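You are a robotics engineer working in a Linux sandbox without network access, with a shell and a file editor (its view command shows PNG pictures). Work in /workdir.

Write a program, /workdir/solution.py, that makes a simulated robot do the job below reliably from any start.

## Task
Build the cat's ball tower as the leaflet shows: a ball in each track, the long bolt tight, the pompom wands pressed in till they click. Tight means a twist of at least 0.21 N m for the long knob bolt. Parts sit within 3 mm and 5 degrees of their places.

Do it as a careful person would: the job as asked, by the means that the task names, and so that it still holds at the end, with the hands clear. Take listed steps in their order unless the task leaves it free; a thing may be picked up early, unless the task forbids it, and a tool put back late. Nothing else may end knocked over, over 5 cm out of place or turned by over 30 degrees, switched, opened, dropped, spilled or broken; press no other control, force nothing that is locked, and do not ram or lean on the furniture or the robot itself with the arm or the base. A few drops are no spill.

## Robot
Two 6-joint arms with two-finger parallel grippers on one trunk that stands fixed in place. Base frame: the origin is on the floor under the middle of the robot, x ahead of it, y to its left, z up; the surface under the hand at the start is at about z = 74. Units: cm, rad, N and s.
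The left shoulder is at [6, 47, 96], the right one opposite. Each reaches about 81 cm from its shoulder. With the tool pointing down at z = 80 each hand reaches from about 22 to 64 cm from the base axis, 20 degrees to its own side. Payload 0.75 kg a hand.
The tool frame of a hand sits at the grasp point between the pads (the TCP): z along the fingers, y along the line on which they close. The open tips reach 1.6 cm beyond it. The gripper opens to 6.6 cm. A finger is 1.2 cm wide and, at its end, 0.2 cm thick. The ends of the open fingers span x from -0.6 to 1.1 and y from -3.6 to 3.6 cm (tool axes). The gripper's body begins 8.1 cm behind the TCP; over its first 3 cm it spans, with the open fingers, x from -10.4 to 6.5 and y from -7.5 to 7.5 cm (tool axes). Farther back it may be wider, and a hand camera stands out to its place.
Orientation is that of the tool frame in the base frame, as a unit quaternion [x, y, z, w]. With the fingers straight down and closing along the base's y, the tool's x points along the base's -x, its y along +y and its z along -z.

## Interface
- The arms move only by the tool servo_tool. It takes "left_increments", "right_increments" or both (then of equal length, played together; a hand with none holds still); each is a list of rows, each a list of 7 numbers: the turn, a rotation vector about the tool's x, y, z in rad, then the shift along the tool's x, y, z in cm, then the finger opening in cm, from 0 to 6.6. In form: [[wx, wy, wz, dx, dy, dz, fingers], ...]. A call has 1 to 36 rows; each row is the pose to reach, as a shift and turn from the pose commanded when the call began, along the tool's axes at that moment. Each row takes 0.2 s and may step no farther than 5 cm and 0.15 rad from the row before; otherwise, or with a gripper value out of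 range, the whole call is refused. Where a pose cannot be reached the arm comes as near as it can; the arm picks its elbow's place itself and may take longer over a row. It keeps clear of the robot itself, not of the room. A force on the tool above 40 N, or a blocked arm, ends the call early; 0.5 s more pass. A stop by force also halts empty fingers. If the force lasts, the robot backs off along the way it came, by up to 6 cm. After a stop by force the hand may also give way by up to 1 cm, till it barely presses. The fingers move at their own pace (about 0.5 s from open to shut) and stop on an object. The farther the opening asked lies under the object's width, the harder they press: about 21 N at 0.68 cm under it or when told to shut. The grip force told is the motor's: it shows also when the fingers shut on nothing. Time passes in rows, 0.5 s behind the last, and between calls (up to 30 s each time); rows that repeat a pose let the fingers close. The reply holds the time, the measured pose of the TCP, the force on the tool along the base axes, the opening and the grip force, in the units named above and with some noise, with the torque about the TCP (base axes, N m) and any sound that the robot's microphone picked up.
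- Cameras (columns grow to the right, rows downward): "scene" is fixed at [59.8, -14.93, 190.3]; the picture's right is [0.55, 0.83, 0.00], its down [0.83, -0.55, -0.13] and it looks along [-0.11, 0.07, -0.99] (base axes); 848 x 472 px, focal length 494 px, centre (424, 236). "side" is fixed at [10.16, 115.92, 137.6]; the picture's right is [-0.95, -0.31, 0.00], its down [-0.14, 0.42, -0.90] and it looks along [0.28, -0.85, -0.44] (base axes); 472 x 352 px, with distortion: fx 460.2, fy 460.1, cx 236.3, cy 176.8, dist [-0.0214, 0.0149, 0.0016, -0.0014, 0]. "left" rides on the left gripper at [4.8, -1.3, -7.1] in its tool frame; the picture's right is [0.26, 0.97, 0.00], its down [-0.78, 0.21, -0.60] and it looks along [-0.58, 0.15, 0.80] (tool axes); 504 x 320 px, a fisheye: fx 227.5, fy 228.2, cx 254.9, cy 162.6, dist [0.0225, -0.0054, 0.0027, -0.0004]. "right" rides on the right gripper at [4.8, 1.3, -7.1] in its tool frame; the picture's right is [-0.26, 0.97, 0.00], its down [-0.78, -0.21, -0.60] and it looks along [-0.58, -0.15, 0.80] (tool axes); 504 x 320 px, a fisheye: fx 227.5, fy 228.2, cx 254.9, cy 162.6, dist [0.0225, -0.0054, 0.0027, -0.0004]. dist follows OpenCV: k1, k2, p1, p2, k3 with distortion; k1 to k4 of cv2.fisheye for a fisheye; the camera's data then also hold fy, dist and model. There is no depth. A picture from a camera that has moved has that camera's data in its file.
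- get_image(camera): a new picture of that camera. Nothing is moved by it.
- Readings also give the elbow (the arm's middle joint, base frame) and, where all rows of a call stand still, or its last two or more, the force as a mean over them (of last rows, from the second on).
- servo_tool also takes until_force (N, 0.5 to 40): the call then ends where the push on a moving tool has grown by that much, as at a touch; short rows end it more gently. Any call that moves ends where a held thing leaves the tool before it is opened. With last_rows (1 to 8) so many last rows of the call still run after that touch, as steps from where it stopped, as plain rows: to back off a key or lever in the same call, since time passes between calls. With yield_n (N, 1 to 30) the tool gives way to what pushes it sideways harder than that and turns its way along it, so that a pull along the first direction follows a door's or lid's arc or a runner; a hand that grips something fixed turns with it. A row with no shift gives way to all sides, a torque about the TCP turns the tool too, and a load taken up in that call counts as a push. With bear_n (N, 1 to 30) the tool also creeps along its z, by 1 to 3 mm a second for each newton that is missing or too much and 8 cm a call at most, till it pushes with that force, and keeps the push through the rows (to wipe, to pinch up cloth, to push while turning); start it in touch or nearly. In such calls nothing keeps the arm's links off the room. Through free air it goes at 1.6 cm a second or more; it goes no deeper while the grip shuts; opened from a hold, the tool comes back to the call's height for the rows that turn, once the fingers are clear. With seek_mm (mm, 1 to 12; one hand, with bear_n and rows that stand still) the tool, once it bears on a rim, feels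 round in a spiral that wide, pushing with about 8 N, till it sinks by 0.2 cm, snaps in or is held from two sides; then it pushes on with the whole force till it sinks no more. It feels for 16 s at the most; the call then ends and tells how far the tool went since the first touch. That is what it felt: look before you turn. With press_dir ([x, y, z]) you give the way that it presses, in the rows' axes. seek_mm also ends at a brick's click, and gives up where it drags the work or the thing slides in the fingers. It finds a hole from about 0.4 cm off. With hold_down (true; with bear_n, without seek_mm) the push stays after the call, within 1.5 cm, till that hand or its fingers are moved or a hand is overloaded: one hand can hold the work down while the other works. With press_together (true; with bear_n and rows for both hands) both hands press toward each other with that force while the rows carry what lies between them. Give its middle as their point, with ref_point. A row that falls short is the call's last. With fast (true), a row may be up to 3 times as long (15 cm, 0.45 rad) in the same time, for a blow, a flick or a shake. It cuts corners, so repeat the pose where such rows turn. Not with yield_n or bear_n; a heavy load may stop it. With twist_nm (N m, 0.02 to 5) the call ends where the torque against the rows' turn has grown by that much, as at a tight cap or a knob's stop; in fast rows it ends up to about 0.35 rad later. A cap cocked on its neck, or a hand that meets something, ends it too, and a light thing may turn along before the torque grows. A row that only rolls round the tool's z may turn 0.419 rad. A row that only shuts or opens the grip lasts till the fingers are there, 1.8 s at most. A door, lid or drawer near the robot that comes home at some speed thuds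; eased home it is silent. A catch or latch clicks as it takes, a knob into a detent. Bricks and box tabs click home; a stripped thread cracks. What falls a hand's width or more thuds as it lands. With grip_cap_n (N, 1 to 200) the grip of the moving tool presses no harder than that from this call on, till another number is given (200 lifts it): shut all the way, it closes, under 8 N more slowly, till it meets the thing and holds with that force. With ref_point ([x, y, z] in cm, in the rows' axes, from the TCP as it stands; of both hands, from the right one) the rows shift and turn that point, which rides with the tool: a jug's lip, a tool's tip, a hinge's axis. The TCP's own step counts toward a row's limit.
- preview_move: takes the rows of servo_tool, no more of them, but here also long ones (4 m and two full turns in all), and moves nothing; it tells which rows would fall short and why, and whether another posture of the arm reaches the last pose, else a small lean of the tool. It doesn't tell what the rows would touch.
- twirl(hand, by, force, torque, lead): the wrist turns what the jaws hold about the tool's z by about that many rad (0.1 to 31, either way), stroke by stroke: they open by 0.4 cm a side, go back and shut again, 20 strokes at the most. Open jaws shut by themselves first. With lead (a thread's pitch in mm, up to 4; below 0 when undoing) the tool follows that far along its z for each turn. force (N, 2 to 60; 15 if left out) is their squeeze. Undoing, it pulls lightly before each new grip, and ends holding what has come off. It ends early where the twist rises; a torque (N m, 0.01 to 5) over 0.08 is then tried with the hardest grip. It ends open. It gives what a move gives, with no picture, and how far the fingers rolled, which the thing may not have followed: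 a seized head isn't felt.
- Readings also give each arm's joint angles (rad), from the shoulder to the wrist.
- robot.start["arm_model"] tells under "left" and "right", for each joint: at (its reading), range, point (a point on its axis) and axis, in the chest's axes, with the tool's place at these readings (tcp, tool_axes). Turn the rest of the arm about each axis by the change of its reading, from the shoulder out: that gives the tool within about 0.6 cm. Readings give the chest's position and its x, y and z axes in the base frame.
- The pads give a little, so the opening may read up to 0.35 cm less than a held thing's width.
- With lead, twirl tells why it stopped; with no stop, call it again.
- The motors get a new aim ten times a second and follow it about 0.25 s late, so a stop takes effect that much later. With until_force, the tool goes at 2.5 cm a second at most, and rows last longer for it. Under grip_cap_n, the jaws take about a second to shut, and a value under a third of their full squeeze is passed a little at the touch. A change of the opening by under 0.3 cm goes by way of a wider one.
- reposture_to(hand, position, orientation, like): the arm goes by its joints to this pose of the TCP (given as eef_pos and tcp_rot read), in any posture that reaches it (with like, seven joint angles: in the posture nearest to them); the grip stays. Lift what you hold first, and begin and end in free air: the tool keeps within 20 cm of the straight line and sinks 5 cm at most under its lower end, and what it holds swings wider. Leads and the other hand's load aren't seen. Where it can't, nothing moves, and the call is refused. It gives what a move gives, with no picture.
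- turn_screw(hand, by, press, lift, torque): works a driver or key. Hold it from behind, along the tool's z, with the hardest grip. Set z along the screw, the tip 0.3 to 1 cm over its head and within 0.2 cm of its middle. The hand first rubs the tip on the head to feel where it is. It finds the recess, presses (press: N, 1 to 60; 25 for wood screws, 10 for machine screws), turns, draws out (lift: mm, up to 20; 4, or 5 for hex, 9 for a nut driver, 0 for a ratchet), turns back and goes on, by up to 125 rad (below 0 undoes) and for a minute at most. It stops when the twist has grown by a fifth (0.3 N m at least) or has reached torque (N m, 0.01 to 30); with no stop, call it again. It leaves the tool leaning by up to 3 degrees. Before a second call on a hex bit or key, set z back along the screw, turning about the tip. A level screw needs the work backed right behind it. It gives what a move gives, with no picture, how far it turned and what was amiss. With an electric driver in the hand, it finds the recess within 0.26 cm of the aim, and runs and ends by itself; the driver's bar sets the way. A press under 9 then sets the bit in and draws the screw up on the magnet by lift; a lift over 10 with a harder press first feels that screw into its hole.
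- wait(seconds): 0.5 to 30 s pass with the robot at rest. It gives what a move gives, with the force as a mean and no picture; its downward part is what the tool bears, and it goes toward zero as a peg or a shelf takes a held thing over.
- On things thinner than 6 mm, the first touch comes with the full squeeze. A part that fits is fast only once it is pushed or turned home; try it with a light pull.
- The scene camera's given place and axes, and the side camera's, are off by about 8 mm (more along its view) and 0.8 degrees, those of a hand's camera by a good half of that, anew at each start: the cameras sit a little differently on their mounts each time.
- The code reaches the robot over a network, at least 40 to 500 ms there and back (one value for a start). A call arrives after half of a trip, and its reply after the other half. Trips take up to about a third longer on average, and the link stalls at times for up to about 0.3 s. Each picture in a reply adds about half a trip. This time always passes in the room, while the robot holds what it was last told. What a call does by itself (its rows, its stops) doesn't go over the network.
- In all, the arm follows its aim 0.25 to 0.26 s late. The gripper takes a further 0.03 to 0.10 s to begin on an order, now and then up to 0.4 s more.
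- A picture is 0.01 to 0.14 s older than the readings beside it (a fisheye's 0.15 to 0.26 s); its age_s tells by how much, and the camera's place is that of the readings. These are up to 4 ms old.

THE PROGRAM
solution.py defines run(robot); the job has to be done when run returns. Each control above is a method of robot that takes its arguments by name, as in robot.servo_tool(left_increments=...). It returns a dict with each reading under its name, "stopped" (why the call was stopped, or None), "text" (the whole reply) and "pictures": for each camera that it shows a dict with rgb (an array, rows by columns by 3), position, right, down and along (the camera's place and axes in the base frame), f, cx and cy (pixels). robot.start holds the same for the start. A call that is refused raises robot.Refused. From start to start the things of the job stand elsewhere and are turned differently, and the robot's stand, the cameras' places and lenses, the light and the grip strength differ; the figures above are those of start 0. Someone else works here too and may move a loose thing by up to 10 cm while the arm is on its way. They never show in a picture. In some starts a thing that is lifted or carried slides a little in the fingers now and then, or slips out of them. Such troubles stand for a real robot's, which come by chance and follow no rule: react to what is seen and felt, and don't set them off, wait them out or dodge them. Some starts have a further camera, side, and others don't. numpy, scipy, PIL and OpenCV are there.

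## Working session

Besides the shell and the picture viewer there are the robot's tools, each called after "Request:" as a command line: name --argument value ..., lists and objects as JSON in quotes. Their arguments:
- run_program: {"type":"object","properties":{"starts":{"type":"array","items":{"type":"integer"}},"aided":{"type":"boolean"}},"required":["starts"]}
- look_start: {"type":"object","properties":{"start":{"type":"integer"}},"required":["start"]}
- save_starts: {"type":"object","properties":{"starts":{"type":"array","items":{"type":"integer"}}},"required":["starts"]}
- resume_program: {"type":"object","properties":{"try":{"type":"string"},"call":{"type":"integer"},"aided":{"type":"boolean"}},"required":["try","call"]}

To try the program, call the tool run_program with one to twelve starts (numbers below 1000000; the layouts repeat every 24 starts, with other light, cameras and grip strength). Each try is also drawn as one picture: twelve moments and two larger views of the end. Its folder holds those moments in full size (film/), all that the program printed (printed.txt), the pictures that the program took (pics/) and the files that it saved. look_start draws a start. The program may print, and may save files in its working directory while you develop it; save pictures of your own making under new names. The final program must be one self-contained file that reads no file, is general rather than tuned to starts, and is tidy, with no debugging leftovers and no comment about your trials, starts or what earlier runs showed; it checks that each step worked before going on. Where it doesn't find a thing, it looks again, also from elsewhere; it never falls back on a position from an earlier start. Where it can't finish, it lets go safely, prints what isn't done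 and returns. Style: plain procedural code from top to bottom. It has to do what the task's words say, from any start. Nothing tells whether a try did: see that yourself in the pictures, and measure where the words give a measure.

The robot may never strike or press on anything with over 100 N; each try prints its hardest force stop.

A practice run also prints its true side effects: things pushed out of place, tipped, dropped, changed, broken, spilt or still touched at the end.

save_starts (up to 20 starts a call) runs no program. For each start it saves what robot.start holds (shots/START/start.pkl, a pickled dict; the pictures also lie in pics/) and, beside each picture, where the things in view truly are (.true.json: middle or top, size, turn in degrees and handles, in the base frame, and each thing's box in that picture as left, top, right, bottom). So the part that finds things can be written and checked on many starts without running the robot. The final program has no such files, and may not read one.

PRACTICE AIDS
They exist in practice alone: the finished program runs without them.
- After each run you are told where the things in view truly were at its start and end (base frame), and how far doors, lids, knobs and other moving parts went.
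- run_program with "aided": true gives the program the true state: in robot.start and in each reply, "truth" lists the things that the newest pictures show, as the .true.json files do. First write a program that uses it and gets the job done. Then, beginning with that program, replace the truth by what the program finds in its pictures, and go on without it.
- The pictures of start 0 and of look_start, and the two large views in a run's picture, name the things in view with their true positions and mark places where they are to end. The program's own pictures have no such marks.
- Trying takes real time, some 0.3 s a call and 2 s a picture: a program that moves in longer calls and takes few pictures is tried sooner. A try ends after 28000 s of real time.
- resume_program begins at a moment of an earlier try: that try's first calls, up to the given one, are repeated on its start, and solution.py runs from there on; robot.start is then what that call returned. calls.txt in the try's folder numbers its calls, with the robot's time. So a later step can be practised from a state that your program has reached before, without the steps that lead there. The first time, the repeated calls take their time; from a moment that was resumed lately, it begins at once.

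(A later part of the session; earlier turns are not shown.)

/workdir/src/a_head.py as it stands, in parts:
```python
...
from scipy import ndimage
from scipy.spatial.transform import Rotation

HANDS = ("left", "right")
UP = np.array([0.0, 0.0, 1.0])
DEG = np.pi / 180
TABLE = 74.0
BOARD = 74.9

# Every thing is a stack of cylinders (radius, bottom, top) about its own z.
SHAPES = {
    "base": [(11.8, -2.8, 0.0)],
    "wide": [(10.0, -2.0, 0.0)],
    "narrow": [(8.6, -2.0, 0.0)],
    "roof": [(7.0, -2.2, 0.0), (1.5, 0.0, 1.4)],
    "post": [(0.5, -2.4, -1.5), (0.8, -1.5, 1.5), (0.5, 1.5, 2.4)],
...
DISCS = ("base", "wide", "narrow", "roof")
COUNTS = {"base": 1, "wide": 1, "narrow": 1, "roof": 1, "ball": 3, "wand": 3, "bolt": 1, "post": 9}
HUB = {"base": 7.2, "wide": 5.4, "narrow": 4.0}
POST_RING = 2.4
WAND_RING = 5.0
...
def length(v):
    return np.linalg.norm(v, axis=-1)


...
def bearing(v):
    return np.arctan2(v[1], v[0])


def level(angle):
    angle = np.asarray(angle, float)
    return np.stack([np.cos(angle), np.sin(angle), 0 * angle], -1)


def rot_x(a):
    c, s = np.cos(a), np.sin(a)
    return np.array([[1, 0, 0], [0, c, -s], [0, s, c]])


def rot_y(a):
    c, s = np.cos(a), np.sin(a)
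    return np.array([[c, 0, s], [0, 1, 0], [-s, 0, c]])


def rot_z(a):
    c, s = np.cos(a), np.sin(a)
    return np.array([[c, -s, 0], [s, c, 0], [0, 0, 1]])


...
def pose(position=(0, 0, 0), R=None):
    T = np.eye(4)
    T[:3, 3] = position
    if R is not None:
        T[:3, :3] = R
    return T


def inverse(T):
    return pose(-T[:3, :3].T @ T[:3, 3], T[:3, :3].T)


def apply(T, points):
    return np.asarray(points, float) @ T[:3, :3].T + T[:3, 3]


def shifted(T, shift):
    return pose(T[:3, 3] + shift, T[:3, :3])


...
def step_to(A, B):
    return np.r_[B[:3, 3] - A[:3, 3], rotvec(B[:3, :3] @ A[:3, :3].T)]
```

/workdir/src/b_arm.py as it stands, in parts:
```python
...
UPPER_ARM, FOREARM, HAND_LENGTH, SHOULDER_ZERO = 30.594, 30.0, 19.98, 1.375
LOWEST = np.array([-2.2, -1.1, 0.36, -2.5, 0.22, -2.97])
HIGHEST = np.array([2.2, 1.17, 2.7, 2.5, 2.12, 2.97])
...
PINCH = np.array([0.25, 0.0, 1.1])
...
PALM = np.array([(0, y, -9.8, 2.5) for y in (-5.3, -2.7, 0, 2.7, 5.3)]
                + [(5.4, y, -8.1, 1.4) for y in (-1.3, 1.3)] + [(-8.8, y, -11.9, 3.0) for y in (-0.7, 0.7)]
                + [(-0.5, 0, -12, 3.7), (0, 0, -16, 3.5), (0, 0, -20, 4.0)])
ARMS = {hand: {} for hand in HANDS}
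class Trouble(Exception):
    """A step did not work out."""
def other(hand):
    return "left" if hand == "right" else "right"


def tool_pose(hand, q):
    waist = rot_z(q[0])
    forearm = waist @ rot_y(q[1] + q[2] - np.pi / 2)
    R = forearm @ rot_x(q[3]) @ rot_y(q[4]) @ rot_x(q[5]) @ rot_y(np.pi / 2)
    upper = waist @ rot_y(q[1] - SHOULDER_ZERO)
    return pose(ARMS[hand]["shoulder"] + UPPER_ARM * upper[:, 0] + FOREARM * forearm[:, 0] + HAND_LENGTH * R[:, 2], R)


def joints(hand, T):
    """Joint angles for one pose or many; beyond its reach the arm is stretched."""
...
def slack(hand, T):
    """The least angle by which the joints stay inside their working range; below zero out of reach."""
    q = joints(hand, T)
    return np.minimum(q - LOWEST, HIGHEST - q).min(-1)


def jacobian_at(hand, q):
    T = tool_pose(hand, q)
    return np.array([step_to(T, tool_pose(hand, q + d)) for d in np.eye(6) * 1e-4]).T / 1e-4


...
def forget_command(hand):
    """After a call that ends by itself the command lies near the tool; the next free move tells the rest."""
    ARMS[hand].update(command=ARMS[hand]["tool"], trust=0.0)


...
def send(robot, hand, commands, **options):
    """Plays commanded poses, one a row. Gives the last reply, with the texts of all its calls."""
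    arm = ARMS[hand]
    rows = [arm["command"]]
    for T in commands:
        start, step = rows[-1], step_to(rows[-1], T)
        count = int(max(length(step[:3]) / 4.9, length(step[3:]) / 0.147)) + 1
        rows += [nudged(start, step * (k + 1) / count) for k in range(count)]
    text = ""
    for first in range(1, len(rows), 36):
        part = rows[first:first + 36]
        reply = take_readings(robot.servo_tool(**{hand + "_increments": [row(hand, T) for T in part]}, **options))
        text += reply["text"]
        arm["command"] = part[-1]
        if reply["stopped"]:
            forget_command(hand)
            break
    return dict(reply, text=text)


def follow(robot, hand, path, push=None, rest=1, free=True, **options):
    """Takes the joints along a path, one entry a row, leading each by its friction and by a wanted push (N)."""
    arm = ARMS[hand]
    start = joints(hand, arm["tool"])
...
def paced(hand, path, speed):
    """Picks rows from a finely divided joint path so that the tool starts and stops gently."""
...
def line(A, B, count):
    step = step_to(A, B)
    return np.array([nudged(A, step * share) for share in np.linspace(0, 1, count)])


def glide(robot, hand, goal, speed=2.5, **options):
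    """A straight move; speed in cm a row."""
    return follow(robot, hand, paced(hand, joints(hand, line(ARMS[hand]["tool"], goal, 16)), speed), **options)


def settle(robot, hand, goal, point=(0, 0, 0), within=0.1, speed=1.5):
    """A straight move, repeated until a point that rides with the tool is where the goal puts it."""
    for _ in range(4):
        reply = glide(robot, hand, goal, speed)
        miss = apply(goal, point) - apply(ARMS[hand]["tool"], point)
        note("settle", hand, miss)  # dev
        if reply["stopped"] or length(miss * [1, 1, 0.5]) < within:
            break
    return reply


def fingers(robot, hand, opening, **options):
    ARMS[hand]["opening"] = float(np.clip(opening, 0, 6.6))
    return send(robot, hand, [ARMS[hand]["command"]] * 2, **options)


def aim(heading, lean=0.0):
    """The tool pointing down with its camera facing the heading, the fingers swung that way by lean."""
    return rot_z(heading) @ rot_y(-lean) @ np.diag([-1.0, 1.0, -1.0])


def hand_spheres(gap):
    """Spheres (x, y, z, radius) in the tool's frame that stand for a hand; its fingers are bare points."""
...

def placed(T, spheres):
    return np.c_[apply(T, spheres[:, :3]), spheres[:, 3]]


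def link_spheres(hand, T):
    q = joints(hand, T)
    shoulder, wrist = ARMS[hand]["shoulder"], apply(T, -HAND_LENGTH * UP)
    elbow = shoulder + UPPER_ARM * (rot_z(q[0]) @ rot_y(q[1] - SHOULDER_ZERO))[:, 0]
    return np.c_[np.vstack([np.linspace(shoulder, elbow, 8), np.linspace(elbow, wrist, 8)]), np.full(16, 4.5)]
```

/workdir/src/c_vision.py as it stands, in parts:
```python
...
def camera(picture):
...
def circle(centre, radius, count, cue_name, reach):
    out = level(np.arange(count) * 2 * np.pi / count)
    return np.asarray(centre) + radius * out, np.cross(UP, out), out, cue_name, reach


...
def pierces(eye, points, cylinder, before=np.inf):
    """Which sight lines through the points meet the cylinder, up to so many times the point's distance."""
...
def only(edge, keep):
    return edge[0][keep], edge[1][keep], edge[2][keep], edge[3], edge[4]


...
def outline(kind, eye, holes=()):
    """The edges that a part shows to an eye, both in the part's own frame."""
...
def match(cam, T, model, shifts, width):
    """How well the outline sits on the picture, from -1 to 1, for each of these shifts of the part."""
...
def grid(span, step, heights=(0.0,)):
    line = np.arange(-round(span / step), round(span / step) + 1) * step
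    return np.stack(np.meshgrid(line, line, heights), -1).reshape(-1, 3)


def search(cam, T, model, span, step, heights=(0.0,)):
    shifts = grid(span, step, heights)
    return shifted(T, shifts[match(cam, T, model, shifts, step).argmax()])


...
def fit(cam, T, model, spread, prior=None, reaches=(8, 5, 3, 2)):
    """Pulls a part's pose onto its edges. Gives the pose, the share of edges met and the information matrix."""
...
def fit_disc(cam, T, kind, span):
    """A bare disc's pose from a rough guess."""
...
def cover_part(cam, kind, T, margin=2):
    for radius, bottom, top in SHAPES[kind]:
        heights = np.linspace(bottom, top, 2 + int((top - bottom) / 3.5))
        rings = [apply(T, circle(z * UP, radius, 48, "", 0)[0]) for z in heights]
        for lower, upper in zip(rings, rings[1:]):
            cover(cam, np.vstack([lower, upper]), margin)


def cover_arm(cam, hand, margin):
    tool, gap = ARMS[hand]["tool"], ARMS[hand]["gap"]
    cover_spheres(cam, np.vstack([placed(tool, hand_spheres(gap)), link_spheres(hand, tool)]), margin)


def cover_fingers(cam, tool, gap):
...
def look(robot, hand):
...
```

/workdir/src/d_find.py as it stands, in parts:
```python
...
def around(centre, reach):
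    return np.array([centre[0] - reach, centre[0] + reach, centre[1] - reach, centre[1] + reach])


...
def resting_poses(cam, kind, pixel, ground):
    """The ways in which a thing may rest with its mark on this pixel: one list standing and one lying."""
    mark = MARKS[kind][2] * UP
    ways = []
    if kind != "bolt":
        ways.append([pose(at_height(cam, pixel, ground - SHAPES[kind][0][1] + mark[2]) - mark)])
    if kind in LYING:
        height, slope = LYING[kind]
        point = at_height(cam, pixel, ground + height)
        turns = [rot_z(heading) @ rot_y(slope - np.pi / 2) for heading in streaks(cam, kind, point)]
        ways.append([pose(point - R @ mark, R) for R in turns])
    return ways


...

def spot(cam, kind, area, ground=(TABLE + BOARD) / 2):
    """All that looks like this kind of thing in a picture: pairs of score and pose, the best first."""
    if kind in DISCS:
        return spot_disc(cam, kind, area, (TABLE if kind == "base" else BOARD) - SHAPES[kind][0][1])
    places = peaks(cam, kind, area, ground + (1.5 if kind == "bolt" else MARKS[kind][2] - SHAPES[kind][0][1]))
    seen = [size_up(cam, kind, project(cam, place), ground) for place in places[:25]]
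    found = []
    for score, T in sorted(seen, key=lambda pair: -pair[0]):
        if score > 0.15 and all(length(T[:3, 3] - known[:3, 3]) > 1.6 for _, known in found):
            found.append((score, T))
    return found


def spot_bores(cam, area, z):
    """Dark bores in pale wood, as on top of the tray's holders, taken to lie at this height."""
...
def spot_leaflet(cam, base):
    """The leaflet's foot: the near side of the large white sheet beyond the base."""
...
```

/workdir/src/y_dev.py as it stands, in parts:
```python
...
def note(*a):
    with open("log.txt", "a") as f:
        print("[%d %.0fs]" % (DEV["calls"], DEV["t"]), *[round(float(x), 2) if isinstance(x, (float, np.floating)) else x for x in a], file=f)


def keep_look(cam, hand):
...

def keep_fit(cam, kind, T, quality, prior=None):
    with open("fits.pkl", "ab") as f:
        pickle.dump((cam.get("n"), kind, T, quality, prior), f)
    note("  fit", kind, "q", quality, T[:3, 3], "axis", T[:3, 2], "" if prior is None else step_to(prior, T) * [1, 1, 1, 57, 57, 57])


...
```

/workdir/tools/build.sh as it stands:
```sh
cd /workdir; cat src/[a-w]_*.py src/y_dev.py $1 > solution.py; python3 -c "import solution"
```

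Request:
run_program --starts '[4]' --aided true

```text
start 4: the program ran to its end; ended at 118 s after 113 calls; force stops 0; side effects: none; picture: runs/008_start4/film.png
truly, at the start (base frame, cm): ball tower base middle [46.3, -26.7, 75.4], turned -88.0 degrees; wide ball track middle [51.5, 7.8, 75.9], turned -90.0 degrees; narrow ball track middle [53.0, -61.3, 75.9], turned -90.0 degrees; tower roof middle [36.5, -48.8, 76.7], turned -90.0 degrees; tower post middle [29.0, 25.8, 76.4], turned -11.0 degrees; tower post middle [26.1, -13.9, 76.4], turned 144.0 degrees; tower post middle [26.6, -5.7, 76.4], turned 50.0 degrees; tower post middle [25.6, -0.4, 76.4], turned -86.0 degrees; tower post middle [61.3, -15.3, 76.4], turned 91.0 degrees; tower post middle [33.4, 14.2, 77.3], turned -38.0 degrees; tower post middle [30.0, -20.6, 76.4], turned -32.0 degrees; tower post middle [37.7, 24.4, 76.4], turned -162.0 degrees; tower post middle [26.0, -24.2, 76.4], turned 137.0 degrees; cat ball middle [40.9, -11.1, 76.7], turned -93.0 degrees; cat ball middle [40.1, 3.5, 76.7], turned 143.0 degrees; cat ball middle [42.8, -5.0, 76.7], turned 9.0 degrees
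truly, at the end (base frame, cm): ball tower base middle [46.3, -26.7, 75.4], turned -88.0 degrees; wide ball track middle [51.5, 7.8, 75.9], turned -90.0 degrees; narrow ball track middle [53.0, -61.3, 75.9], turned -90.0 degrees; tower roof middle [36.5, -48.8, 76.7], turned -90.0 degrees; tower post middle [29.0, 25.8, 76.4], turned -11.0 degrees; tower post middle [26.1, -13.9, 76.4], turned 144.0 degrees; tower post middle [26.6, -5.7, 76.4], turned 50.0 degrees; tower post middle [25.6, -0.4, 76.4], turned -86.0 degrees; tower post middle [61.3, -15.3, 76.4], turned 91.0 degrees; tower post middle [33.4, 14.2, 77.3], turned -38.0 degrees; tower post middle [30.0, -20.6, 76.4], turned -32.0 degrees; tower post middle [37.7, 24.4, 76.4], turned -162.0 degrees; tower post middle [26.0, -24.2, 76.4], turned 137.0 degrees; cat ball middle [40.9, -11.1, 76.7], turned -93.0 degrees; cat ball middle [40.1, 3.5, 76.7], turned 143.0 degrees; cat ball middle [42.8, -5.0, 76.7], turned 9.0 degrees
```

```bash
cd /workdir; cat runs/008*/log.txt
```

```text
[15 14s] 0.1 1 0 {} [0.18 0.16 0.12 0.16 0.86 1.41 0.44 1.1  0.46]
[29 25s] 0.4 1 0 {} [0.15 0.22 0.09 0.42 0.38 0.63 0.35 0.85 1.03]
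[43 36s] 0.9 1 0 {} [0.14 0.32 0.04 0.69 0.33 0.68 0.94 0.85 1.76]
[57 48s] 2.5 1 0 {} [0.39 0.45 0.17 1.52 0.45 1.16 1.93 2.33 2.65]
[71 67s] 2.5 1 3 {} [0.47 0.4  0.15 1.22 0.59 1.06 0.8  1.95 1.13]
[85 92s] 0.4 6 0 {} [0.35 0.57 0.16 1.54 0.71 1.22 2.32 2.3  3.5 ]
[99 104s] 2.5 1 0 {'until_force': 30} [0.27 0.25 0.11 0.91 0.47 0.78 1.71 1.15 2.77]
[113 118s] 10 1 1 {} [0.38 0.5  0.61 1.13 0.64 1.93 2.23 1.85 2.62]
```

```bash
cd /workdir
python3 - <<'E'
s=open('src/b_arm.py').read()
a=s.index('def settle(');b=s.index('def fingers(')
s=s[:a]+'''def trim(robot, hand, goal, point=PINCH, within=0.05):
    """Brings a point that rides with the tool to where the goal puts it, leaving the sticky shoulder as it is."""
    arm = ARMS[hand]
    for _ in range(4):
        miss = step_to(arm["tool"] @ pose(point), goal @ pose(point))
        note("trim", miss * [1, 1, 1, 57, 57, 57])  # dev
        if length(miss * [1, 1, 0.4, 0, 0, 2]) < within:
            break
        jacobian = jacobian_at(hand, joints(hand, arm["tool"]))
        jacobian[:3] += np.cross(jacobian[3:].T, arm["tool"][:3, :3] @ point).T
        weight = np.array([30, 30, 15, 40, 40, 120])
        system = np.vstack([jacobian * weight[:, None], np.diag([200, 1e5, 40, 15, 15, 15])])
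        step = np.linalg.lstsq(system, np.r_[miss * weight, np.zeros(6)], rcond=None)[0]
        send(robot, hand, [tool_pose(hand, joints(hand, arm["command"]) + np.clip(step, -0.03, 0.03))])


def creep(robot, hand, shift, **options):
    """Goes on the way that the arm came, keeping what has been trimmed."""
    arm = ARMS[hand]
    path = joints(hand, line(arm["tool"], shifted(arm["tool"], shift), 2 + int(length(shift) / 0.35)))
    lead = joints(hand, arm["command"]) - path[0]
    return send(robot, hand, [tool_pose(hand, q + lead) for q in [*path[1:], path[-1]]], **options)


def settle(robot, hand, goal, point=PINCH, within=0.1, speed=1.5):
    """A straight move that ends exactly."""
    for _ in range(2):
        glide(robot, hand, goal, speed)
        if length(apply(goal, point) - apply(ARMS[hand]["tool"], point)) < 0.5:
            break
    trim(robot, hand, goal, point, within)


'''+s[b:]
s=s.replace('''        if reply["stopped"]:
            forget_command(hand)
            break
    return dict(reply, text=text)''','''        if reply["stopped"]:
            forget_command(hand)
            break
    if arm["load"] and arm["gap"] < 0.4 * WIDTHS[arm["load"]["kind"]] - 0.06:
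        arm["load"]["state"], arm["load"] = "loose", None
        raise Trouble("a part slipped out of the fingers")
    if reply["stopped"] and not options:
        raise Trouble("the arm was stopped on its way")
    return dict(reply, text=text)''')
a=s.index('def placed(')
s=s[:a]+'''def placed(T, spheres):
    """Spheres that ride on one pose or many, in the base frame."""
    centres = spheres[:, :3] @ np.swapaxes(T[..., :3, :3], -1, -2) + T[..., None, :3, 3]
    return np.concatenate([centres, np.broadcast_to(spheres[:, 3:], centres.shape[:-1] + (1,))], -1)


def link_spheres(hand, T):
    q = joints(hand, T)
    shoulder, wrist = ARMS[hand]["shoulder"], T[..., None, :3, 3] - HAND_LENGTH * T[..., None, :3, 2]
    rise = SHOULDER_ZERO - q[..., 1:2]
    elbow = (shoulder + UPPER_ARM * (level(q[..., 0]) * np.cos(rise) + UP * np.sin(rise)))[..., None, :]
    shares = np.linspace(0, 1, 7)[:-1, None]
    centres = np.concatenate([shoulder + (elbow - shoulder) * shares, elbow + (wrist - elbow) * shares], -2)
    return np.concatenate([centres, np.full(centres.shape[:-1] + (1,), 4.3)], -1)


def pinching(point, R):
    """The tool's pose with this orientation and the middle of its finger ends on this point."""
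    return pose(np.asarray(point, float) - R @ PINCH, R)


def drawn_back(T, distance):
    return T @ pose(-distance * UP)


'''
open('src/b_arm.py','w').write(s)
s=open('src/a_head.py').read()
s=s.replace('HUB = {','WIDTHS = {"wide": 0.4, "narrow": 0.4, "roof": 3.0, "ball": 3.6, "wand": 1.5, "bolt": 0.6, "post": 1.6}\nHUB = {').replace('POST_RING =','GROOVE, RIM = 1.6, 0.4\nPOST_RING =')
open('src/a_head.py','w').write(s)
s=open('src/d_find.py').read()
s=s.replace('''def spot(cam, kind, area, ground=(TABLE + BOARD) / 2):''','''def spot(cam, kind, area, ground=GROUND):''').replace('(TABLE if kind == "base" else BOARD) - SHAPES','ground - SHAPES')
open('src/d_find.py','w').write(s)
s=open('src/a_head.py').read()
s=s.replace('BOARD = 74.9\n','BOARD = 74.9\nGROUND = (TABLE + BOARD) / 2\n')
open('src/a_head.py','w').write(s)
E
cat > src/e_plan.py <<'E'
# ---------------------------------------------------------------- keeping clear of things
# A thing is a dict of kind, pose T and state: loose, held, built, fixed, or doubtful for a holder of unknown height.

WORLD = {"things": [], "shift": np.zeros(3), "failures": [], "free places": []}
DICE = np.random.default_rng(0)


def things(state, kind=None):
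    return [thing for thing in WORLD["things"] if thing["state"] == state and kind in (None, thing["kind"])]


def solids(kind):
    """A thing as hollow cylinders: inner radius, outer radius, bottom, top."""
    if kind in HUB:
        radius, bottom, top = SHAPES[kind][0]
        return [(-9, HUB[kind], bottom, top), (-9, radius, bottom, -GROOVE), (radius - RIM, radius, bottom, top)]
    return [(-9, *cylinder) for cylinder in SHAPES[kind]]


def distance_to(kind, T, spheres):
    local = apply(inverse(T), spheres[..., :3])
    r, z = np.hypot(local[..., 0], local[..., 1]), local[..., 2]
    least = np.inf
    for inner, outer, bottom, top in solids(kind):
        across, along = np.maximum(inner - r, r - outer), np.maximum(bottom - z, z - top)
        gap = np.hypot(np.maximum(across, 0), np.maximum(along, 0)) + np.minimum(np.maximum(across, along), 0)
        least = np.minimum(least, (gap - spheres[..., 3]).min(-1))
    return least


def between(a, b):
    """The least gap between each set of spheres in a and the spheres b."""
    gaps = cdist(a[..., :3].reshape(-1, 3), b[:, :3]) - b[:, 3]
    return (gaps.min(1).reshape(a.shape[:-1]) - a[..., 3]).min(-1)


def part_spheres(kind):
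    if kind in DISCS:
        radius, bottom, _ = SHAPES[kind][0]
        centres = np.vstack([circle(bottom / 2 * UP, r, int(3 * r), "", 0)[0] for r in (radius - 1, radius - 4.5)])
        return np.c_[centres, np.full(len(centres), 1.1)]
    return np.array([(0, 0, z, radius) for radius, bottom, top in SHAPES[kind]
                     for z in np.linspace(bottom + radius, top - radius, 2 + int(top - bottom))])


def room_for(hand, tools, gap, skip=None, load=None, partner=False):
    """How far the arm stays from the table, the things and the other arm, for each of these tool poses."""
    body = hand_spheres(gap)
    body[:, 3] += 0.7 * (body[:, 3] > 0)
    if load is not None:
        body = np.vstack([body, placed(load["grip"], part_spheres(load["kind"]))])
    spheres = np.concatenate([placed(tools, body), link_spheres(hand, tools)], -2)
    solid = spheres[0, :, 3] > 0
    room = (spheres[..., 2] - spheres[..., 3] - np.where(solid, BOARD, TABLE - 2)).min(-1)
    low, high = spheres[..., :3].min((0, 1)), spheres[..., :3].max((0, 1))
    for thing in WORLD["things"]:
        centre, size = thing["T"][:3, 3], np.abs(SHAPES[thing["kind"]]).max()
        if thing is not skip and thing["state"] != "held" and length(centre - np.clip(centre, low, high)) < size + 7:
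            gap = distance_to(thing["kind"], thing["T"], spheres)
            room = np.minimum(room, np.maximum(gap - 0.3, 0.2 + 0.03 * gap) if thing["state"] == "doubtful" else gap)
    far = ARMS[other(hand)]
    others = [placed(far["tool"], PALM), link_spheres(other(hand), far["tool"])]
    if not partner:
        others.append(placed(far["tool"], hand_spheres(far["gap"])[::4] + [0, 0, 0, 1]))
        if far["load"]:
            others.append(placed(far["tool"] @ far["load"]["grip"], part_spheres(far["load"]["kind"])))
    return np.minimum(room, between(spheres[:, solid | (np.arange(len(solid)) % 4 == 0)], np.vstack(others)) - 1)


def effort(hand, tools, gap, backs=(), rises=(), **options):
    """A cost for each tool pose, with the ways drawn back and raised from it; infinite where the arm cannot go."""
    flat = tools.reshape(-1, 4, 4)
    stations = np.array([flat] + [drawn_back(flat, back) for back in backs] + [pose(rise * UP) @ flat for rise in rises])
    margin = slack(hand, stations).min(0)
    cost = np.where(margin > 0.04, 60 * np.maximum(0.42 - margin, 0) ** 2, np.inf)
    room = np.full(len(flat), 3.0)
    for poses in stations:
        alive = np.isfinite(cost) & (room > 0.1)
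        if alive.any():
            room[alive] = np.minimum(room[alive], room_for(hand, poses[alive], gap, **options))
    cost += np.where(room > 0.1, 1.2 / np.maximum(room, 0.1) - 0.4, np.inf)
    return (cost + 0.15 * (joints(hand, flat)[:, [3, 5]] ** 2).sum(1)).reshape(tools.shape[:-2])


def route(hand, goal, **options):
    """A joint path to the goal, over the lowest height that keeps clear."""
    arm = ARMS[hand]
    best = (np.inf, None)
    for height in (0, 84, 89, 94, 100, 106, 112, 119):
        up, down = (joints(hand, line(T, shifted(T, max(height - T[2, 3], 0) * UP), 10)) for T in (arm["tool"], goal))
        path = np.vstack([up, np.linspace(up[-1], down[-1], 30), down[::-1]])
        path = np.clip(ndimage.uniform_filter1d(np.pad(path, ((2, 2), (0, 0)), "edge"), 5, 0, mode="nearest"), LOWEST, HIGHEST)
        tools = np.array([tool_pose(hand, q) for q in path])
        room = room_for(hand, tools, max(arm["gap"], arm["opening"]), load=arm["load"], **options)
        ends = [room[k] + 0.25 * length(tools[:, :3, 3] - tools[k, :3, 3]) - 0.4 for k in (0, -1)]
        lack = (np.minimum(np.min(ends, 0), 3.0) - room).max()
        if lack < best[0] - 0.1:
            best = (lack, path)
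        if lack <= 0:
            break
    note("route", hand, height, best[0])  # dev
    return best[1]


def travel(robot, hand, goal, **options):
    follow(robot, hand, paced(hand, route(hand, goal, **options), 3.2 if ARMS[hand]["load"] else 4.4))


def park(robot, hand):
    """Folds the arm back over the robot's own bench, out of the scene camera's view of the table."""
    side = 1 if hand == "right" else -1
    goal = pose(ARMS[hand]["shoulder"] + [3, 23 * side, 10], aim(82 * DEG * side))
    if length(ARMS[hand]["tool"][:3, 3] - goal[:3, 3]) > 3:
        travel(robot, hand, goal)


# ---------------------------------------------------------------- ways to hold a part

HEADINGS = np.arange(36) * 10 * DEG
TURNS = np.array([pose(R=rot_z(heading)) for heading in HEADINGS])
FLIP = pose(R=rot_x(np.pi))
HAND_OVER = 5.0


def styles(kind):
    """Ways to hold a part: upside down or not, the pinched point, the lean in degrees, and a cost to fit it so."""
    if kind in HUB:
        return [(0, (0, side * (SHAPES[kind][0][0] - RIM / 2), -0.85), lean, (lean / 22) ** 2)
                for side in (-1, 1) for lean in (-12, 0, 12, 22, 32, 40)]
    if kind == "roof":
        return [(0, (0, 0, 0.8), lean, (lean / 30) ** 2) for lean in (0, 10, 20, 28, 35, 42)]
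    if kind == "ball":
        return [(flip, (0, 0, 0), lean, 0) for flip in (0, 1) for lean in (0, 15, 28, 40)]
    if kind == "bolt":
        return [(0, (0, 0, -down), lean, (down / 5) ** 2 + abs(lean - 80) / 40)
                for down in (3.0, 4.5, 6.0, 8.0, 10.5) for lean in (55, 68, 80, 92, 104, 116)]
    across = (60, 75, 90, 105, 120, -60, -75, -90, -105, -120)
    if kind == "wand":
        return ([(0, (0, 0, 0.55), lean, ((lean - 33) / 10) ** 2) for lean in (30, 38, 46)]
                + [(0, (0, 0, -0.75), lean, np.inf) for lean in across + (150, -150, 180)])
    return ([(flip, (0, 0, 0.9), lean, ((lean - 20) / 15) ** 2) for flip in (0, 1) for lean in (8, 20, 30, 38, 45)]
            + [(flip, (0, 0, 0.9), lean, np.inf) for flip in (0, 1) for lean in across])


def grasps(kind):
    """Tool poses in the part's frame, by style and heading."""
    return np.array([(FLIP if flip else np.eye(4)) @ TURNS @ pinching(point, aim(0, lean * DEG))
                     for flip, point, lean, _ in styles(kind)])


def placings(kind, place, grip):
    """All poses in the tower's frame in which a part is in its place."""
    if kind == "ball":
        turns = np.array([pose(R=aim(heading, lean * DEG) @ grip[:3, :3]) for heading in HEADINGS[::2] for lean in (10, 25, 40)])
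        return np.vstack([pose(turn[:3, :3] @ place[:3, 3]) @ turns for turn in TURNS[::3]])
    return place @ (TURNS[::12] if kind in DISCS else TURNS)


def placing_effort(hand, kind, poses, grasp):
    tools = WORLD["tower"] @ poses @ grasp
    if kind == "bolt":
        tools = pose((1.0 - apply(grasp, PINCH)[2]) * UP) @ tools
        return effort(hand, tools, 1.5, backs=(3,), rises=np.linspace(0, 18, 5)[1:] + (0, 0, 0, apply(grasp, PINCH)[2]))
    cost = effort(hand, tools, WIDTHS[kind] + 0.9, backs=(3,), rises=(5,))
    return cost + 8 * (1 + tools[..., 2, 2]) if kind == "ball" else cost


def fitting_costs(kind, place):
    """For each hand and grasp, the cost of fitting the part with it."""
    table, costs = grasps(kind), {}
    for hand in HANDS:
        costs[hand], known = np.full(table.shape[:2], np.inf), {}
        for k, (_, point, lean, cost) in enumerate(styles(kind)):
            if kind in DISCS:
                costs[hand][k] = cost + np.tile(placing_effort(hand, kind, place, table[k]).reshape(3, 12).min(0), 3)
            elif np.isfinite(cost):
                key, grasp = (point, lean * (kind != "ball")), pinching(point, aim(0, lean * DEG))
                if key not in known:
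                    known[key] = placing_effort(hand, kind, placings(kind, place, inverse(grasp)), grasp).min()
                costs[hand][k] = cost + known[key]
    return costs


def cost_to_go(costs, hand):
    return np.minimum(costs[hand], min(HAND_OVER + costs[other(hand)].min(), 2 * HAND_OVER + costs[hand].min()))


def best_grasp(hand, thing, costs, chance=0.0):
    """The cheapest way for this hand to take a loose thing: its cost and the tool's pose in the thing's frame."""
    kind = thing["kind"]
    table = grasps(kind)
    tools = thing["T"] @ table
    usable = (tools[..., 2, 2] < -0.66) & (np.abs(tools[..., 2, 1]) < (0.5 if kind in DISCS else 0.2))
    cost = np.full(usable.shape, np.inf)
    if usable.any():
        cost[usable] = effort(hand, tools[usable], WIDTHS[kind] + 1.0, backs=(2, 5, 9), rises=(5,), skip=thing)
    cost += cost_to_go(costs, hand) + 5 * (1 + tools[..., 2, 2]) + 4 * np.abs(tools[..., 2, 1])
    cost += chance * DICE.random(cost.shape)
    best = np.unravel_index(cost.argmin(), cost.shape)
    return cost[best], table[best]


def plan_meeting(giver, costs):
    """Where one hand holds a part out over the table, and the grasp with which the other takes it."""
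    taker, thing = other(giver), ARMS[giver]["load"]
    kind, grip = thing["kind"], thing["grip"]
    table, cost = grasps(kind).reshape(-1, 4, 4), cost_to_go(costs, taker).ravel()
    holder = placed(inverse(grip), hand_spheres(ARMS[giver]["gap"]))
    apart = np.min([between(placed(table, hand_spheres(WIDTHS[kind] + wider)), holder) for wider in (0, 2)], 0)
    cost = np.where(apart > 0.6, cost + 2.5 / np.clip(apart, 0.6, 3), np.inf)
    keep = np.isfinite(cost) & (cost < cost.min() + 4)
    table, cost = table[keep], cost[keep]

    count, tower = 1500, WORLD["tower"][:3, 3]
    near = tower[0] - (8 if kind in DISCS else 15)
    points = DICE.uniform([near, max(tower[1] + 14, -12), 83], [near + 14, 24, 99], (count, 3))
    if kind in DISCS:
        parts = np.array([pose(point, rot_z(DICE.uniform(0, 2 * np.pi))) for point in points])
    else:
        turns = DICE.uniform([-50, 20, -170], [50, 115, 170], (count, 3)) * DEG
        parts = np.array([pinching(point, aim(bearing(point - ARMS[giver]["shoulder"]) + a, b) @ rot_z(c)) @ grip
                          for point, (a, b, c) in zip(points, turns)])
    giving = effort(giver, parts @ inverse(grip), WIDTHS[kind] + 1.5, backs=(5,), load=thing, partner=True)
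    giving += 0.12 * (points[:, 2] - 83)
    chosen = np.argsort(giving)[:300]
    tools = parts[chosen, None] @ table
    total = giving[chosen, None] + cost
    rough = total + 60 * np.maximum(0.42 - slack(taker, tools), 0) ** 2 + 0.15 * (joints(taker, tools)[..., [3, 5]] ** 2).sum(-1)
    rows, columns = np.unravel_index(np.argsort(rough, None)[:500], rough.shape)
    if not len(rows):
        raise Trouble("the part leaves no room for the other hand")
    total = total[rows, columns] + effort(taker, tools[rows, columns], WIDTHS[kind] + 2.5, backs=(7,), partner=True)
    if not np.isfinite(total.min()):
        raise Trouble("the hands have no place to meet")
    best = total.argmin()
    note("meeting", total[best], parts[chosen[rows[best]]][:3, 3])  # dev
    return parts[chosen[rows[best]]] @ inverse(grip), table[columns[best]]


E
sed -i 's/^from scipy.spatial.transform/from scipy.spatial.distance import cdist\nfrom scipy.spatial.transform/' src/a_head.py
cat > src/f_map.py <<'E'
# ---------------------------------------------------------------- the map of the table

CONVINCING = {"base": 0.5, "wide": 0.45, "narrow": 0.6, "roof": 0.6, "ball": 0.68, "wand": 0.68, "bolt": 0.55, "post": 0.72}


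def part_model(kind):
    return lambda eye: outline(kind, eye, range(3))


def tower_outline(eye):
    """The edges in sight of all that is built, in the base's frame."""
    built = [thing for thing in things("built") if thing["kind"] != "ball"]
    discs = [thing for thing in built if thing["kind"] in DISCS]
    edges = []
    for thing in built:
        kind, place = thing["kind"], thing["place"]
        if kind == "post" and place[2, 3] < discs[-1]["place"][2, 3]:
            continue
        own = outline(kind, apply(inverse(place), eye), range(3))
        for points, tangents, outward, name, reach in own[:1] if kind in DISCS and thing is not discs[-1] else own:
            edge = apply(place, points), tangents @ place[:3, :3].T, outward @ place[:3, :3].T, name, reach
            edges.append((edge, thing))
    points = np.vstack([edge[0] for edge, _ in edges])
    hidden = np.zeros(len(points), bool)
    for thing in built:
        foreign = np.concatenate([np.full(len(edge[0]), owner is not thing) for edge, owner in edges])
        inward = inverse(thing["place"])
        for radius, bottom, top in SHAPES[thing["kind"]]:
            hidden |= foreign & pierces(apply(inward, eye), apply(inward, points), (radius + 0.08, bottom, top), 1.0)
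    parts = np.split(hidden, np.cumsum([len(edge[0]) for edge, _ in edges])[:-1])
    return [only(edge, ~part) for (edge, _), part in zip(edges, parts) if edge[3] != "steel"]


def move_tower(T):
    WORLD["tower"] = pose([*T[:2, 3], TABLE - SHAPES["base"][0][1]], rot_z(bearing(T[:3, 0])))
    for thing in things("built"):
        thing["T"] = WORLD["tower"] @ thing["place"]


def add_to_tower(kind, place):
    WORLD["things"].append({"kind": kind, "state": "built", "place": place, "T": WORLD["tower"] @ place})


def shift_map(shift):
    """A close look corrects the whole map, and in part the scene camera's place."""
    shift = np.array([*shift[:2], 0.0])
    WORLD["shift"] = np.clip(WORLD["shift"] + 0.5 * shift, -3.5, 3.5)
    WORLD["tower"] = shifted(WORLD["tower"], shift)
    for thing in WORLD["things"]:
        thing["T"] = shifted(thing["T"], shift)


def see_tower(cam, guess=None):
    """The tower's pose as this hand's camera sees it; without a guess it is sought round its place on the map."""
    spread = [2, 2, 2, 4 * DEG, 4 * DEG, 4 * DEG]
    T, quality = guess, 0.0
    if guess is not None:
        T, quality, _ = fit(cam, guess, tower_outline, spread)
    if quality < 0.6:
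        rough = search(cam, WORLD["tower"] if guess is None else guess, tower_outline, 3.5, 0.5, (-1.2, 0.0, 1.2))
        T, quality = max((T, quality), fit(cam, rough, tower_outline, spread, reaches=(14, 10, 6, 4, 2))[:2], key=lambda pair: pair[1])
    keep_fit(cam, "tower", T, quality, WORLD["tower"] if guess is None else guess)  # dev
    if quality < 0.4:
        raise Trouble("the tower is not where it was")
    return T


def scene_view(robot, name="scene"):
    cam = camera(robot.get_image(camera=name)["pictures"][name])
    if name == "scene":
        cam["T"] = shifted(cam["T"], WORLD["shift"])
    for hand in HANDS:
        cover_arm(cam, hand, 1.0)
    keep_look(cam, name)  # dev
    return cam


def top_disc():
    return [thing for thing in things("built") if thing["kind"] in DISCS][-1]


def over_tower(cam, point):
    eye = cam["T"][:3, 3]
    return any(pierces(apply(inverse(disc["T"]), eye), apply(inverse(disc["T"]), [point]), SHAPES[disc["kind"]][0])[0]
               for disc in things("built") if disc["kind"] in DISCS)


def loose_in(cam, kind, area):
    """Loose things of a kind in a picture, on the table or left on top of the tower, the likeliest first."""
    top = top_disc()
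    found = [pair for pair in spot(cam, kind, area) if not over_tower(cam, pair[1][:3, 3])]
    if kind != "ball":
        reach = 4 if kind in DISCS else SHAPES[top["kind"]][0][0]
        ground = top["T"][2, 3] + (3.5 if kind in DISCS else -GROOVE / 2)
        found += [pair for pair in spot(cam, kind, around(top["T"][:3, 3], reach), ground) if over_tower(cam, pair[1][:3, 3])]
    found = [{"kind": kind, "state": "loose", "T": T, "score": score} for score, T in found]
    return sorted(found, key=lambda thing: 0.08 * failures_at(thing) - thing["score"])


def failures_at(thing):
    return sum(kind == thing["kind"] and length((place - thing["T"][:3, 3])[:2]) < 2 for kind, place in WORLD["failures"])


def survey(robot):
    """With both arms out of the way, maps the tower and all loose parts anew."""
    for hand in HANDS:
        park(robot, hand)
    cam = scene_view(robot)
    for span, step in ((2.5, 0.4), (14, 0.7)):
        rough = search(cam, WORLD["tower"], tower_outline, span, step)
        T, quality, _ = fit(cam, rough, tower_outline, [2, 2, 0.3, 0.01, 0.01, 0.1], reaches=(4, 3, 2))
        if quality > 0.6:
            move_tower(T)
            break
    keep_fit(cam, "tower", T, quality)  # dev
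    WORLD["things"] = things("built")
    WORLD["view"] = dict(cam, free=cam["free"].copy())
    middle = WORLD["middle"] + WORLD["shift"]
    WORLD["area"] = area = np.array([middle[0] - 26, middle[0] + 19, middle[1] - 64, middle[1] + 58])
    foot = spot_leaflet(cam, middle)
    if foot is not None:
        WORLD["things"].append({"kind": "leaflet", "state": "fixed", "T": pose(foot, rot_y(-75 * DEG)) @ pose([8, 0, 0])})
    for thing in things("built"):
        if thing["kind"] not in DISCS + ("ball",):
            cover_part(cam, thing["kind"], thing["T"], 1)
    for kind, count in COUNTS.items():
        wanted = count - len(things("built", kind))
        for thing in loose_in(cam, kind, area)[:wanted] if wanted else []:
            if thing["score"] > CONVINCING[kind]:
                WORLD["things"].append(thing)
                keep_fit(cam, kind, thing["T"], thing["score"], quiet=True)  # dev
                if kind not in DISCS:
                    cover_part(cam, kind, thing["T"], 0)
    near = things("loose", "bolt") + things("loose", "wand") + things("loose", "narrow")
    for point, depth in spot_bores(cam, area, BOARD - SHAPES["tube"][0][1]):
        gaps = [distance_to(thing["kind"], thing["T"], np.array([[*point[:2], BOARD + 1, 0]])) for thing in near]
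        if depth > 0.22 and 0.3 < min(gaps, default=0) < 9:
            WORLD["things"].append({"kind": "tube", "state": "doubtful", "T": pose(point)})
    note("survey", {k: [round(t["score"], 2) for t in things("loose", k)] for k in COUNTS}, len(things("doubtful")))  # dev


def look_down(robot, hand, point, height):
    """A picture of a place from above, or None where this hand cannot take one."""
    toward = bearing(point - ARMS[hand]["shoulder"])
    tools = np.array([drawn_back(pinching(point, aim(toward + turn * DEG, lean * DEG)), height)
                      for lean in (5, 15, 25, 35, 45) for turn in (0, -30, 30)])
    cost = effort(hand, tools, 6.6) + 6 * (1 + tools[:, 2, 2])
    if not np.isfinite(cost.min()):
        return None
    ARMS[hand]["opening"] = 6.6
    travel(robot, hand, tools[cost.argmin()])
    return look(robot, hand)


def nearest_hand(point):
    return min(HANDS, key=lambda hand: length(point - ARMS[hand]["shoulder"]))


def other_views(robot, area):
    """Pictures of the table from elsewhere: the side camera's if there is one, then the hands' all over it."""
    if "side" in robot.start["pictures"]:
        yield scene_view(robot, "side"), area
    for y in np.arange(area[2] + 14, area[3] - 8, 18):
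        for x in (area[0] + 9, area[1] - 17):
            point = np.array([x, y, GROUND])
            hand = nearest_hand(point)
            park(robot, other(hand))
            cam = look_down(robot, hand, point, 20)
            if cam is not None:
                yield cam, np.clip(around(point, 18), area[[0, 0, 2, 2]], area[[1, 1, 3, 3]])


def hunt(robot, kind):
    """Looks from elsewhere for a part that the scene camera does not show clearly."""
    for thing in loose_in(WORLD["view"], kind, WORLD["area"])[:1]:
        if thing["score"] > 0.45 and not failures_at(thing):
            WORLD["things"].append(thing)
            return
    for cam, area in other_views(robot, WORLD["area"]):
        for thing in things("built") + things("loose"):
            if thing["kind"] not in DISCS:
                cover_part(cam, thing["kind"], thing["T"], 8)
        for thing in loose_in(cam, kind, area)[:1]:
            if thing["score"] > CONVINCING[kind] - 0.1 and failures_at(thing) < 2:
                WORLD["things"].append(thing)
                return
    raise Trouble(f"no {kind} is to be seen")


def find_base(robot):
    """Starts the map with the base, whose holes are then measured from close by."""
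    for hand in HANDS:
        park(robot, hand)
    area = np.array([25.0, 80.0, -60.0, 50.0])
    score, T = spot(scene_view(robot), "base", area, TABLE)[0]
    views = other_views(robot, area)
    while score < CONVINCING["base"]:
        cam, part = next(views, (None, None))
        if cam is None:
            raise Trouble("no base is to be seen")
        score, T = spot(cam, "base", part, TABLE)[0]
    WORLD.update(things=[], middle=T[:3, 3] - WORLD["shift"])
    move_tower(T)
    add_to_tower("base", np.eye(4))
    survey(robot)
    cam = look_down(robot, nearest_hand(T[:3, 3]), WORLD["tower"][:3, 3], 10)
    T, quality, _ = fit_disc(cam, WORLD["tower"], "base", 4) if cam else (None, 0, None)
    keep_fit(cam, "base", T, quality, WORLD["tower"])  # dev
    if quality < 0.5:
        raise Trouble("the base's holes are not to be seen")
    shift_map(T[:3, 3] - WORLD["tower"][:3, 3])
    move_tower(T)


E
cat > src/g_hand.py <<'E'
# ---------------------------------------------------------------- taking parts

def see_part(cam, kind, guess, span, tilt=3 * DEG):
    """A part's pose near a guess, and how well it fits."""
    model = part_model(kind)
    spread = [span] * 3 + [tilt, tilt, max(tilt, 6 * DEG)]
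    best = fit(cam, guess, model, spread, reaches=(10, 6, 3, 2))[:2]
    if best[1] < 0.8 or span > 0.6:
        step = max(span / 6, 0.1)
        rough = search(cam, guess, model, span, step, np.linspace(-span, span, 7))
        best = max(best, fit(cam, rough, model, spread, guess, (10, 6, 3, 2))[:2], key=lambda pair: pair[1])
    keep_fit(cam, kind, *best, guess)  # dev
    return best


def locate(cam, thing):
    """Lays the map onto a close picture and finds the thing in it, also where it has been moved or has fallen."""
    kind, shifts = thing["kind"], grid(3, 0.25)
    near = [each for each in things("loose") + [top_disc()] if length(each["T"][:3, 3] - thing["T"][:3, 3]) < 18]
    votes = sum(match(cam, each["T"], lambda eye: outline(each["kind"], eye), shifts, 0.4) * (1 + (each is thing)) for each in near)
    votes = ndimage.gaussian_filter(votes.reshape(25, 25), 1).ravel() - 0.03 * length(shifts)
    guess = shifted(thing["T"], shifts[votes.argmax()])
    T, quality = fit_disc(cam, guess, kind, 2)[:2] if kind in DISCS else see_part(cam, kind, guess, 1.0)
    keep_fit(cam, kind, T, quality, thing["T"])  # dev
    if quality < 0.7 and kind not in DISCS:
        for found in loose_in(cam, kind, around(guess[:3, 3], 8 if kind == "wand" else 3))[:2]:
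            T, quality = max((T, quality), see_part(cam, kind, found["T"], 1.0, 8 * DEG), key=lambda pair: pair[1])
    if quality < 0.5:
        raise Trouble(f"the {kind} is not where it was seen")
    shift_map(T[:3, 3] - thing["T"][:3, 3] if length((T - guess)[:2, 3]) < 1.2 else shifts[votes.argmax()])
    thing["T"] = T


def close_in(robot, hand, kind, T, grasp, backs, hidden_by=None):
    """Goes in along the fingers onto a grasp, looking at each of these distances. Gives the part's pose."""
    for back in backs:
        settle(robot, hand, drawn_back(T @ grasp, back), within=0.4, speed=2.0)
        cam = look(robot, hand)
        if hidden_by:
            cover_fingers(cam, T @ inverse(hidden_by["load"]["grip"]), hidden_by["gap"])
        seen, quality = see_part(cam, kind, T, 0.5, 1.5 * DEG)
        if quality > 0.4:
            T = seen
        elif back:
            raise Trouble(f"the {kind} has gone from under the hand")
    far = length(apply(T @ grasp, PINCH) - apply(ARMS[hand]["tool"], PINCH)) > 0.5
    (settle if far else trim)(robot, hand, T @ grasp, within=0.09)
    if length(apply(T @ grasp, PINCH) - apply(ARMS[hand]["tool"], PINCH)) > 0.5:
        raise Trouble(f"the fingers do not get to the {kind}")
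    return T


def take_hold(robot, hand, kind, T):
    """Shuts the fingers on a part. Gives its pose in the tool's frame."""
    arm = ARMS[hand]
    grip = inverse(arm["tool"]) @ T
    fingers(robot, hand, WIDTHS[kind] + 0.5)
    fingers(robot, hand, 0)
    note("gap", kind, arm["gap"])  # dev
    if not max(WIDTHS[kind] - 0.45, 0.1) < arm["gap"] < WIDTHS[kind] + 0.35:
        fingers(robot, hand, WIDTHS[kind] + 1.5)
        raise Trouble(f"the fingers missed the {kind}")
    return grip @ FLIP if kind == "post" and apply(inverse(grip), PINCH)[2] < 0 else grip


def see_load(cam, hand, span=0.4):
    """Measures anew how a part sits in the fingers."""
    arm, load = ARMS[hand], ARMS[hand]["load"]
    T, quality = see_part(cam, load["kind"], arm["tool"] @ load["grip"], span)
    if quality < 0.55:
        for turn in (0, -20, 20, -40, 40):
            guess = arm["tool"] @ pose(PINCH, rot_y(turn * DEG)) @ pose(-PINCH) @ load["grip"]
            T, quality = max((T, quality), see_part(cam, load["kind"], guess, 1.0, 8 * DEG), key=lambda pair: pair[1])
            if quality > 0.65:
                break
    if quality > 0.4:
        load["grip"] = inverse(arm["tool"]) @ T
    note("  grip", apply(inverse(load["grip"]), PINCH), load["grip"][:3, 2])  # dev
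    return quality


def pick_up(robot, kind, costs):
    """Takes the handiest loose part of a kind off the table. Gives the hand."""
    if not things("loose", kind):
        hunt(robot, kind)
    choices = []
    for thing in things("loose", kind):
        on_tower = length((thing["T"] - WORLD["tower"])[:2, 3]) < SHAPES["base"][0][0]
        for hand in HANDS:
            cost, grasp = best_grasp(hand, thing, costs, 2 * failures_at(thing))
            choices.append((cost + 4 * failures_at(thing) - 8 * thing["score"] - 30 * on_tower, hand, thing, grasp))
    cost, hand, thing, grasp = min(choices, key=lambda choice: choice[0])
    note("pick", kind, hand, thing["T"][:3, 3], cost + 8 * thing["score"], "lean", np.arccos(-grasp[2, 2]) / DEG)  # dev
    chance = 2 * failures_at(thing)
    WORLD["failures"].append((kind, thing["T"][:3, 3]))
    if not np.isfinite(cost):
        raise Trouble(f"no hand can get at a {kind}")
    arm = ARMS[hand]
    park(robot, other(hand))
    arm["opening"] = 6.6
    travel(robot, hand, drawn_back(thing["T"] @ grasp, 11 if kind == "wand" else 9))
    locate(look(robot, hand), thing)
    cost, grasp = best_grasp(hand, thing, costs, chance, arm["tool"])
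    if not np.isfinite(cost):
        raise Trouble(f"the {hand} hand cannot get at the {kind}")
    tool = thing["T"] @ grasp
    if length(step_to(arm["tool"], drawn_back(tool, 10)) * [1, 1, 1, 15, 15, 15]) > 4:
        travel(robot, hand, drawn_back(tool, 10))
        locate(look(robot, hand), thing)
    room = room_for(hand, (thing["T"] @ grasp)[None], WIDTHS[kind] + 1.0, skip=thing)[0]
    arm["opening"] = WIDTHS[kind] + 1.0 + float(np.clip(room - 0.3, 0, 1.3))
    T = close_in(robot, hand, kind, thing["T"], grasp, (3,) if kind == "ball" else (3.5, 0))
    thing["grip"] = take_hold(robot, hand, kind, T)
    thing["state"], arm["load"] = "held", thing
    if T[2, 3] < BOARD + 3.5 and length((T - WORLD["tower"])[:2, 3]) > SHAPES["base"][0][0]:
        WORLD["free places"].append((kind, T))
    glide(robot, hand, shifted(arm["tool"], 5 * UP), 1.8)
    see_load(look(robot, hand), hand, 1.0 if kind in HUB else 0.4)
    WORLD["failures"].pop()
    return hand


def let_go(robot, hand, back=5.0):
    arm = ARMS[hand]
    thing, arm["load"] = arm["load"], None
    fingers(robot, hand, WIDTHS[thing["kind"]] + 0.9)
    glide(robot, hand, drawn_back(arm["tool"], back), 1.8)


def hand_over(robot, giver, costs):
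    """Passes a part to the other hand, and gives that hand."""
    taker, thing = other(giver), ARMS[giver]["load"]
    kind = thing["kind"]
    tool, grasp = plan_meeting(giver, costs)
    travel(robot, giver, tool)
    see_load(look(robot, giver), giver)
    T = ARMS[giver]["tool"] @ thing["grip"]
    ARMS[taker]["opening"] = min(WIDTHS[kind] + 2.8, 6.6)
    travel(robot, taker, drawn_back(T @ grasp, 6))
    T, quality = see_part(look(robot, taker), kind, T, 2.4, 4 * DEG)
    if quality < 0.35:
        raise Trouble(f"the {taker} hand does not see the {kind} held out to it")
    T = close_in(robot, taker, kind, T, grasp, (2.5, 0))
    thing["grip"] = take_hold(robot, taker, kind, T)
    ARMS[taker]["load"] = thing
    let_go(robot, giver)
    see_load(look(robot, taker), taker, 1.0 if kind in HUB else 0.4)
    return taker


def best_placing(hand, poses):
    """Of these poses in the tower's frame, the one that suits the part as it is held; None if none does."""
    load = ARMS[hand]["load"]
    cost = placing_effort(hand, load["kind"], poses, inverse(load["grip"]))
    note("placing", cost.min())  # dev
    return poses[cost.argmin()] if np.isfinite(cost.min()) else None


def fetch(robot, kind, place):
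    """Gets a part into a hand that can fit it. Gives the hand and the part's pose to be in the tower's frame."""
    costs = fitting_costs(kind, place)
    hand = pick_up(robot, kind, costs)
    for _ in range(4):
        grip = ARMS[hand]["load"]["grip"]
        if kind not in ("post", "wand") or (grip[2, 2] < -0.55 and grip[0, 2] < 0.1):
            park(robot, other(hand))
            goal = best_placing(hand, placings(kind, place, grip))
            if goal is not None:
                return hand, goal
        hand = hand_over(robot, hand, costs)
    raise Trouble(f"the {kind} does not come to sit well in a hand")


E
python3 - <<'E'
s=open('src/e_plan.py').read()
s=s.replace('def best_grasp(hand, thing, costs, chance=0.0):','def best_grasp(hand, thing, costs, chance, near=None):')
s=s.replace('''    cost += chance * DICE.random(cost.shape)
''','''    cost += chance * DICE.random(cost.shape)
    if near is not None:
        cost += np.minimum(3 * np.abs(tools - near)[..., :3, :3].max((-1, -2)), 1)
''')
open('src/e_plan.py','w').write(s)
s=open('src/y_dev.py').read()
s=s.replace('quality, prior=None):','quality, prior=None, quiet=False):').replace('''        pickle.dump((cam.get("n"), kind, T, quality, prior), f)
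    note(''','''        pickle.dump((cam.get("n"), kind, T, quality, prior, [(t["kind"], t["place"]) for t in things("built")] if kind == "tower" else None), f)
    if not quiet: note(''')
open('src/y_dev.py','w').write(s)
E
```

```text
(no output)
```

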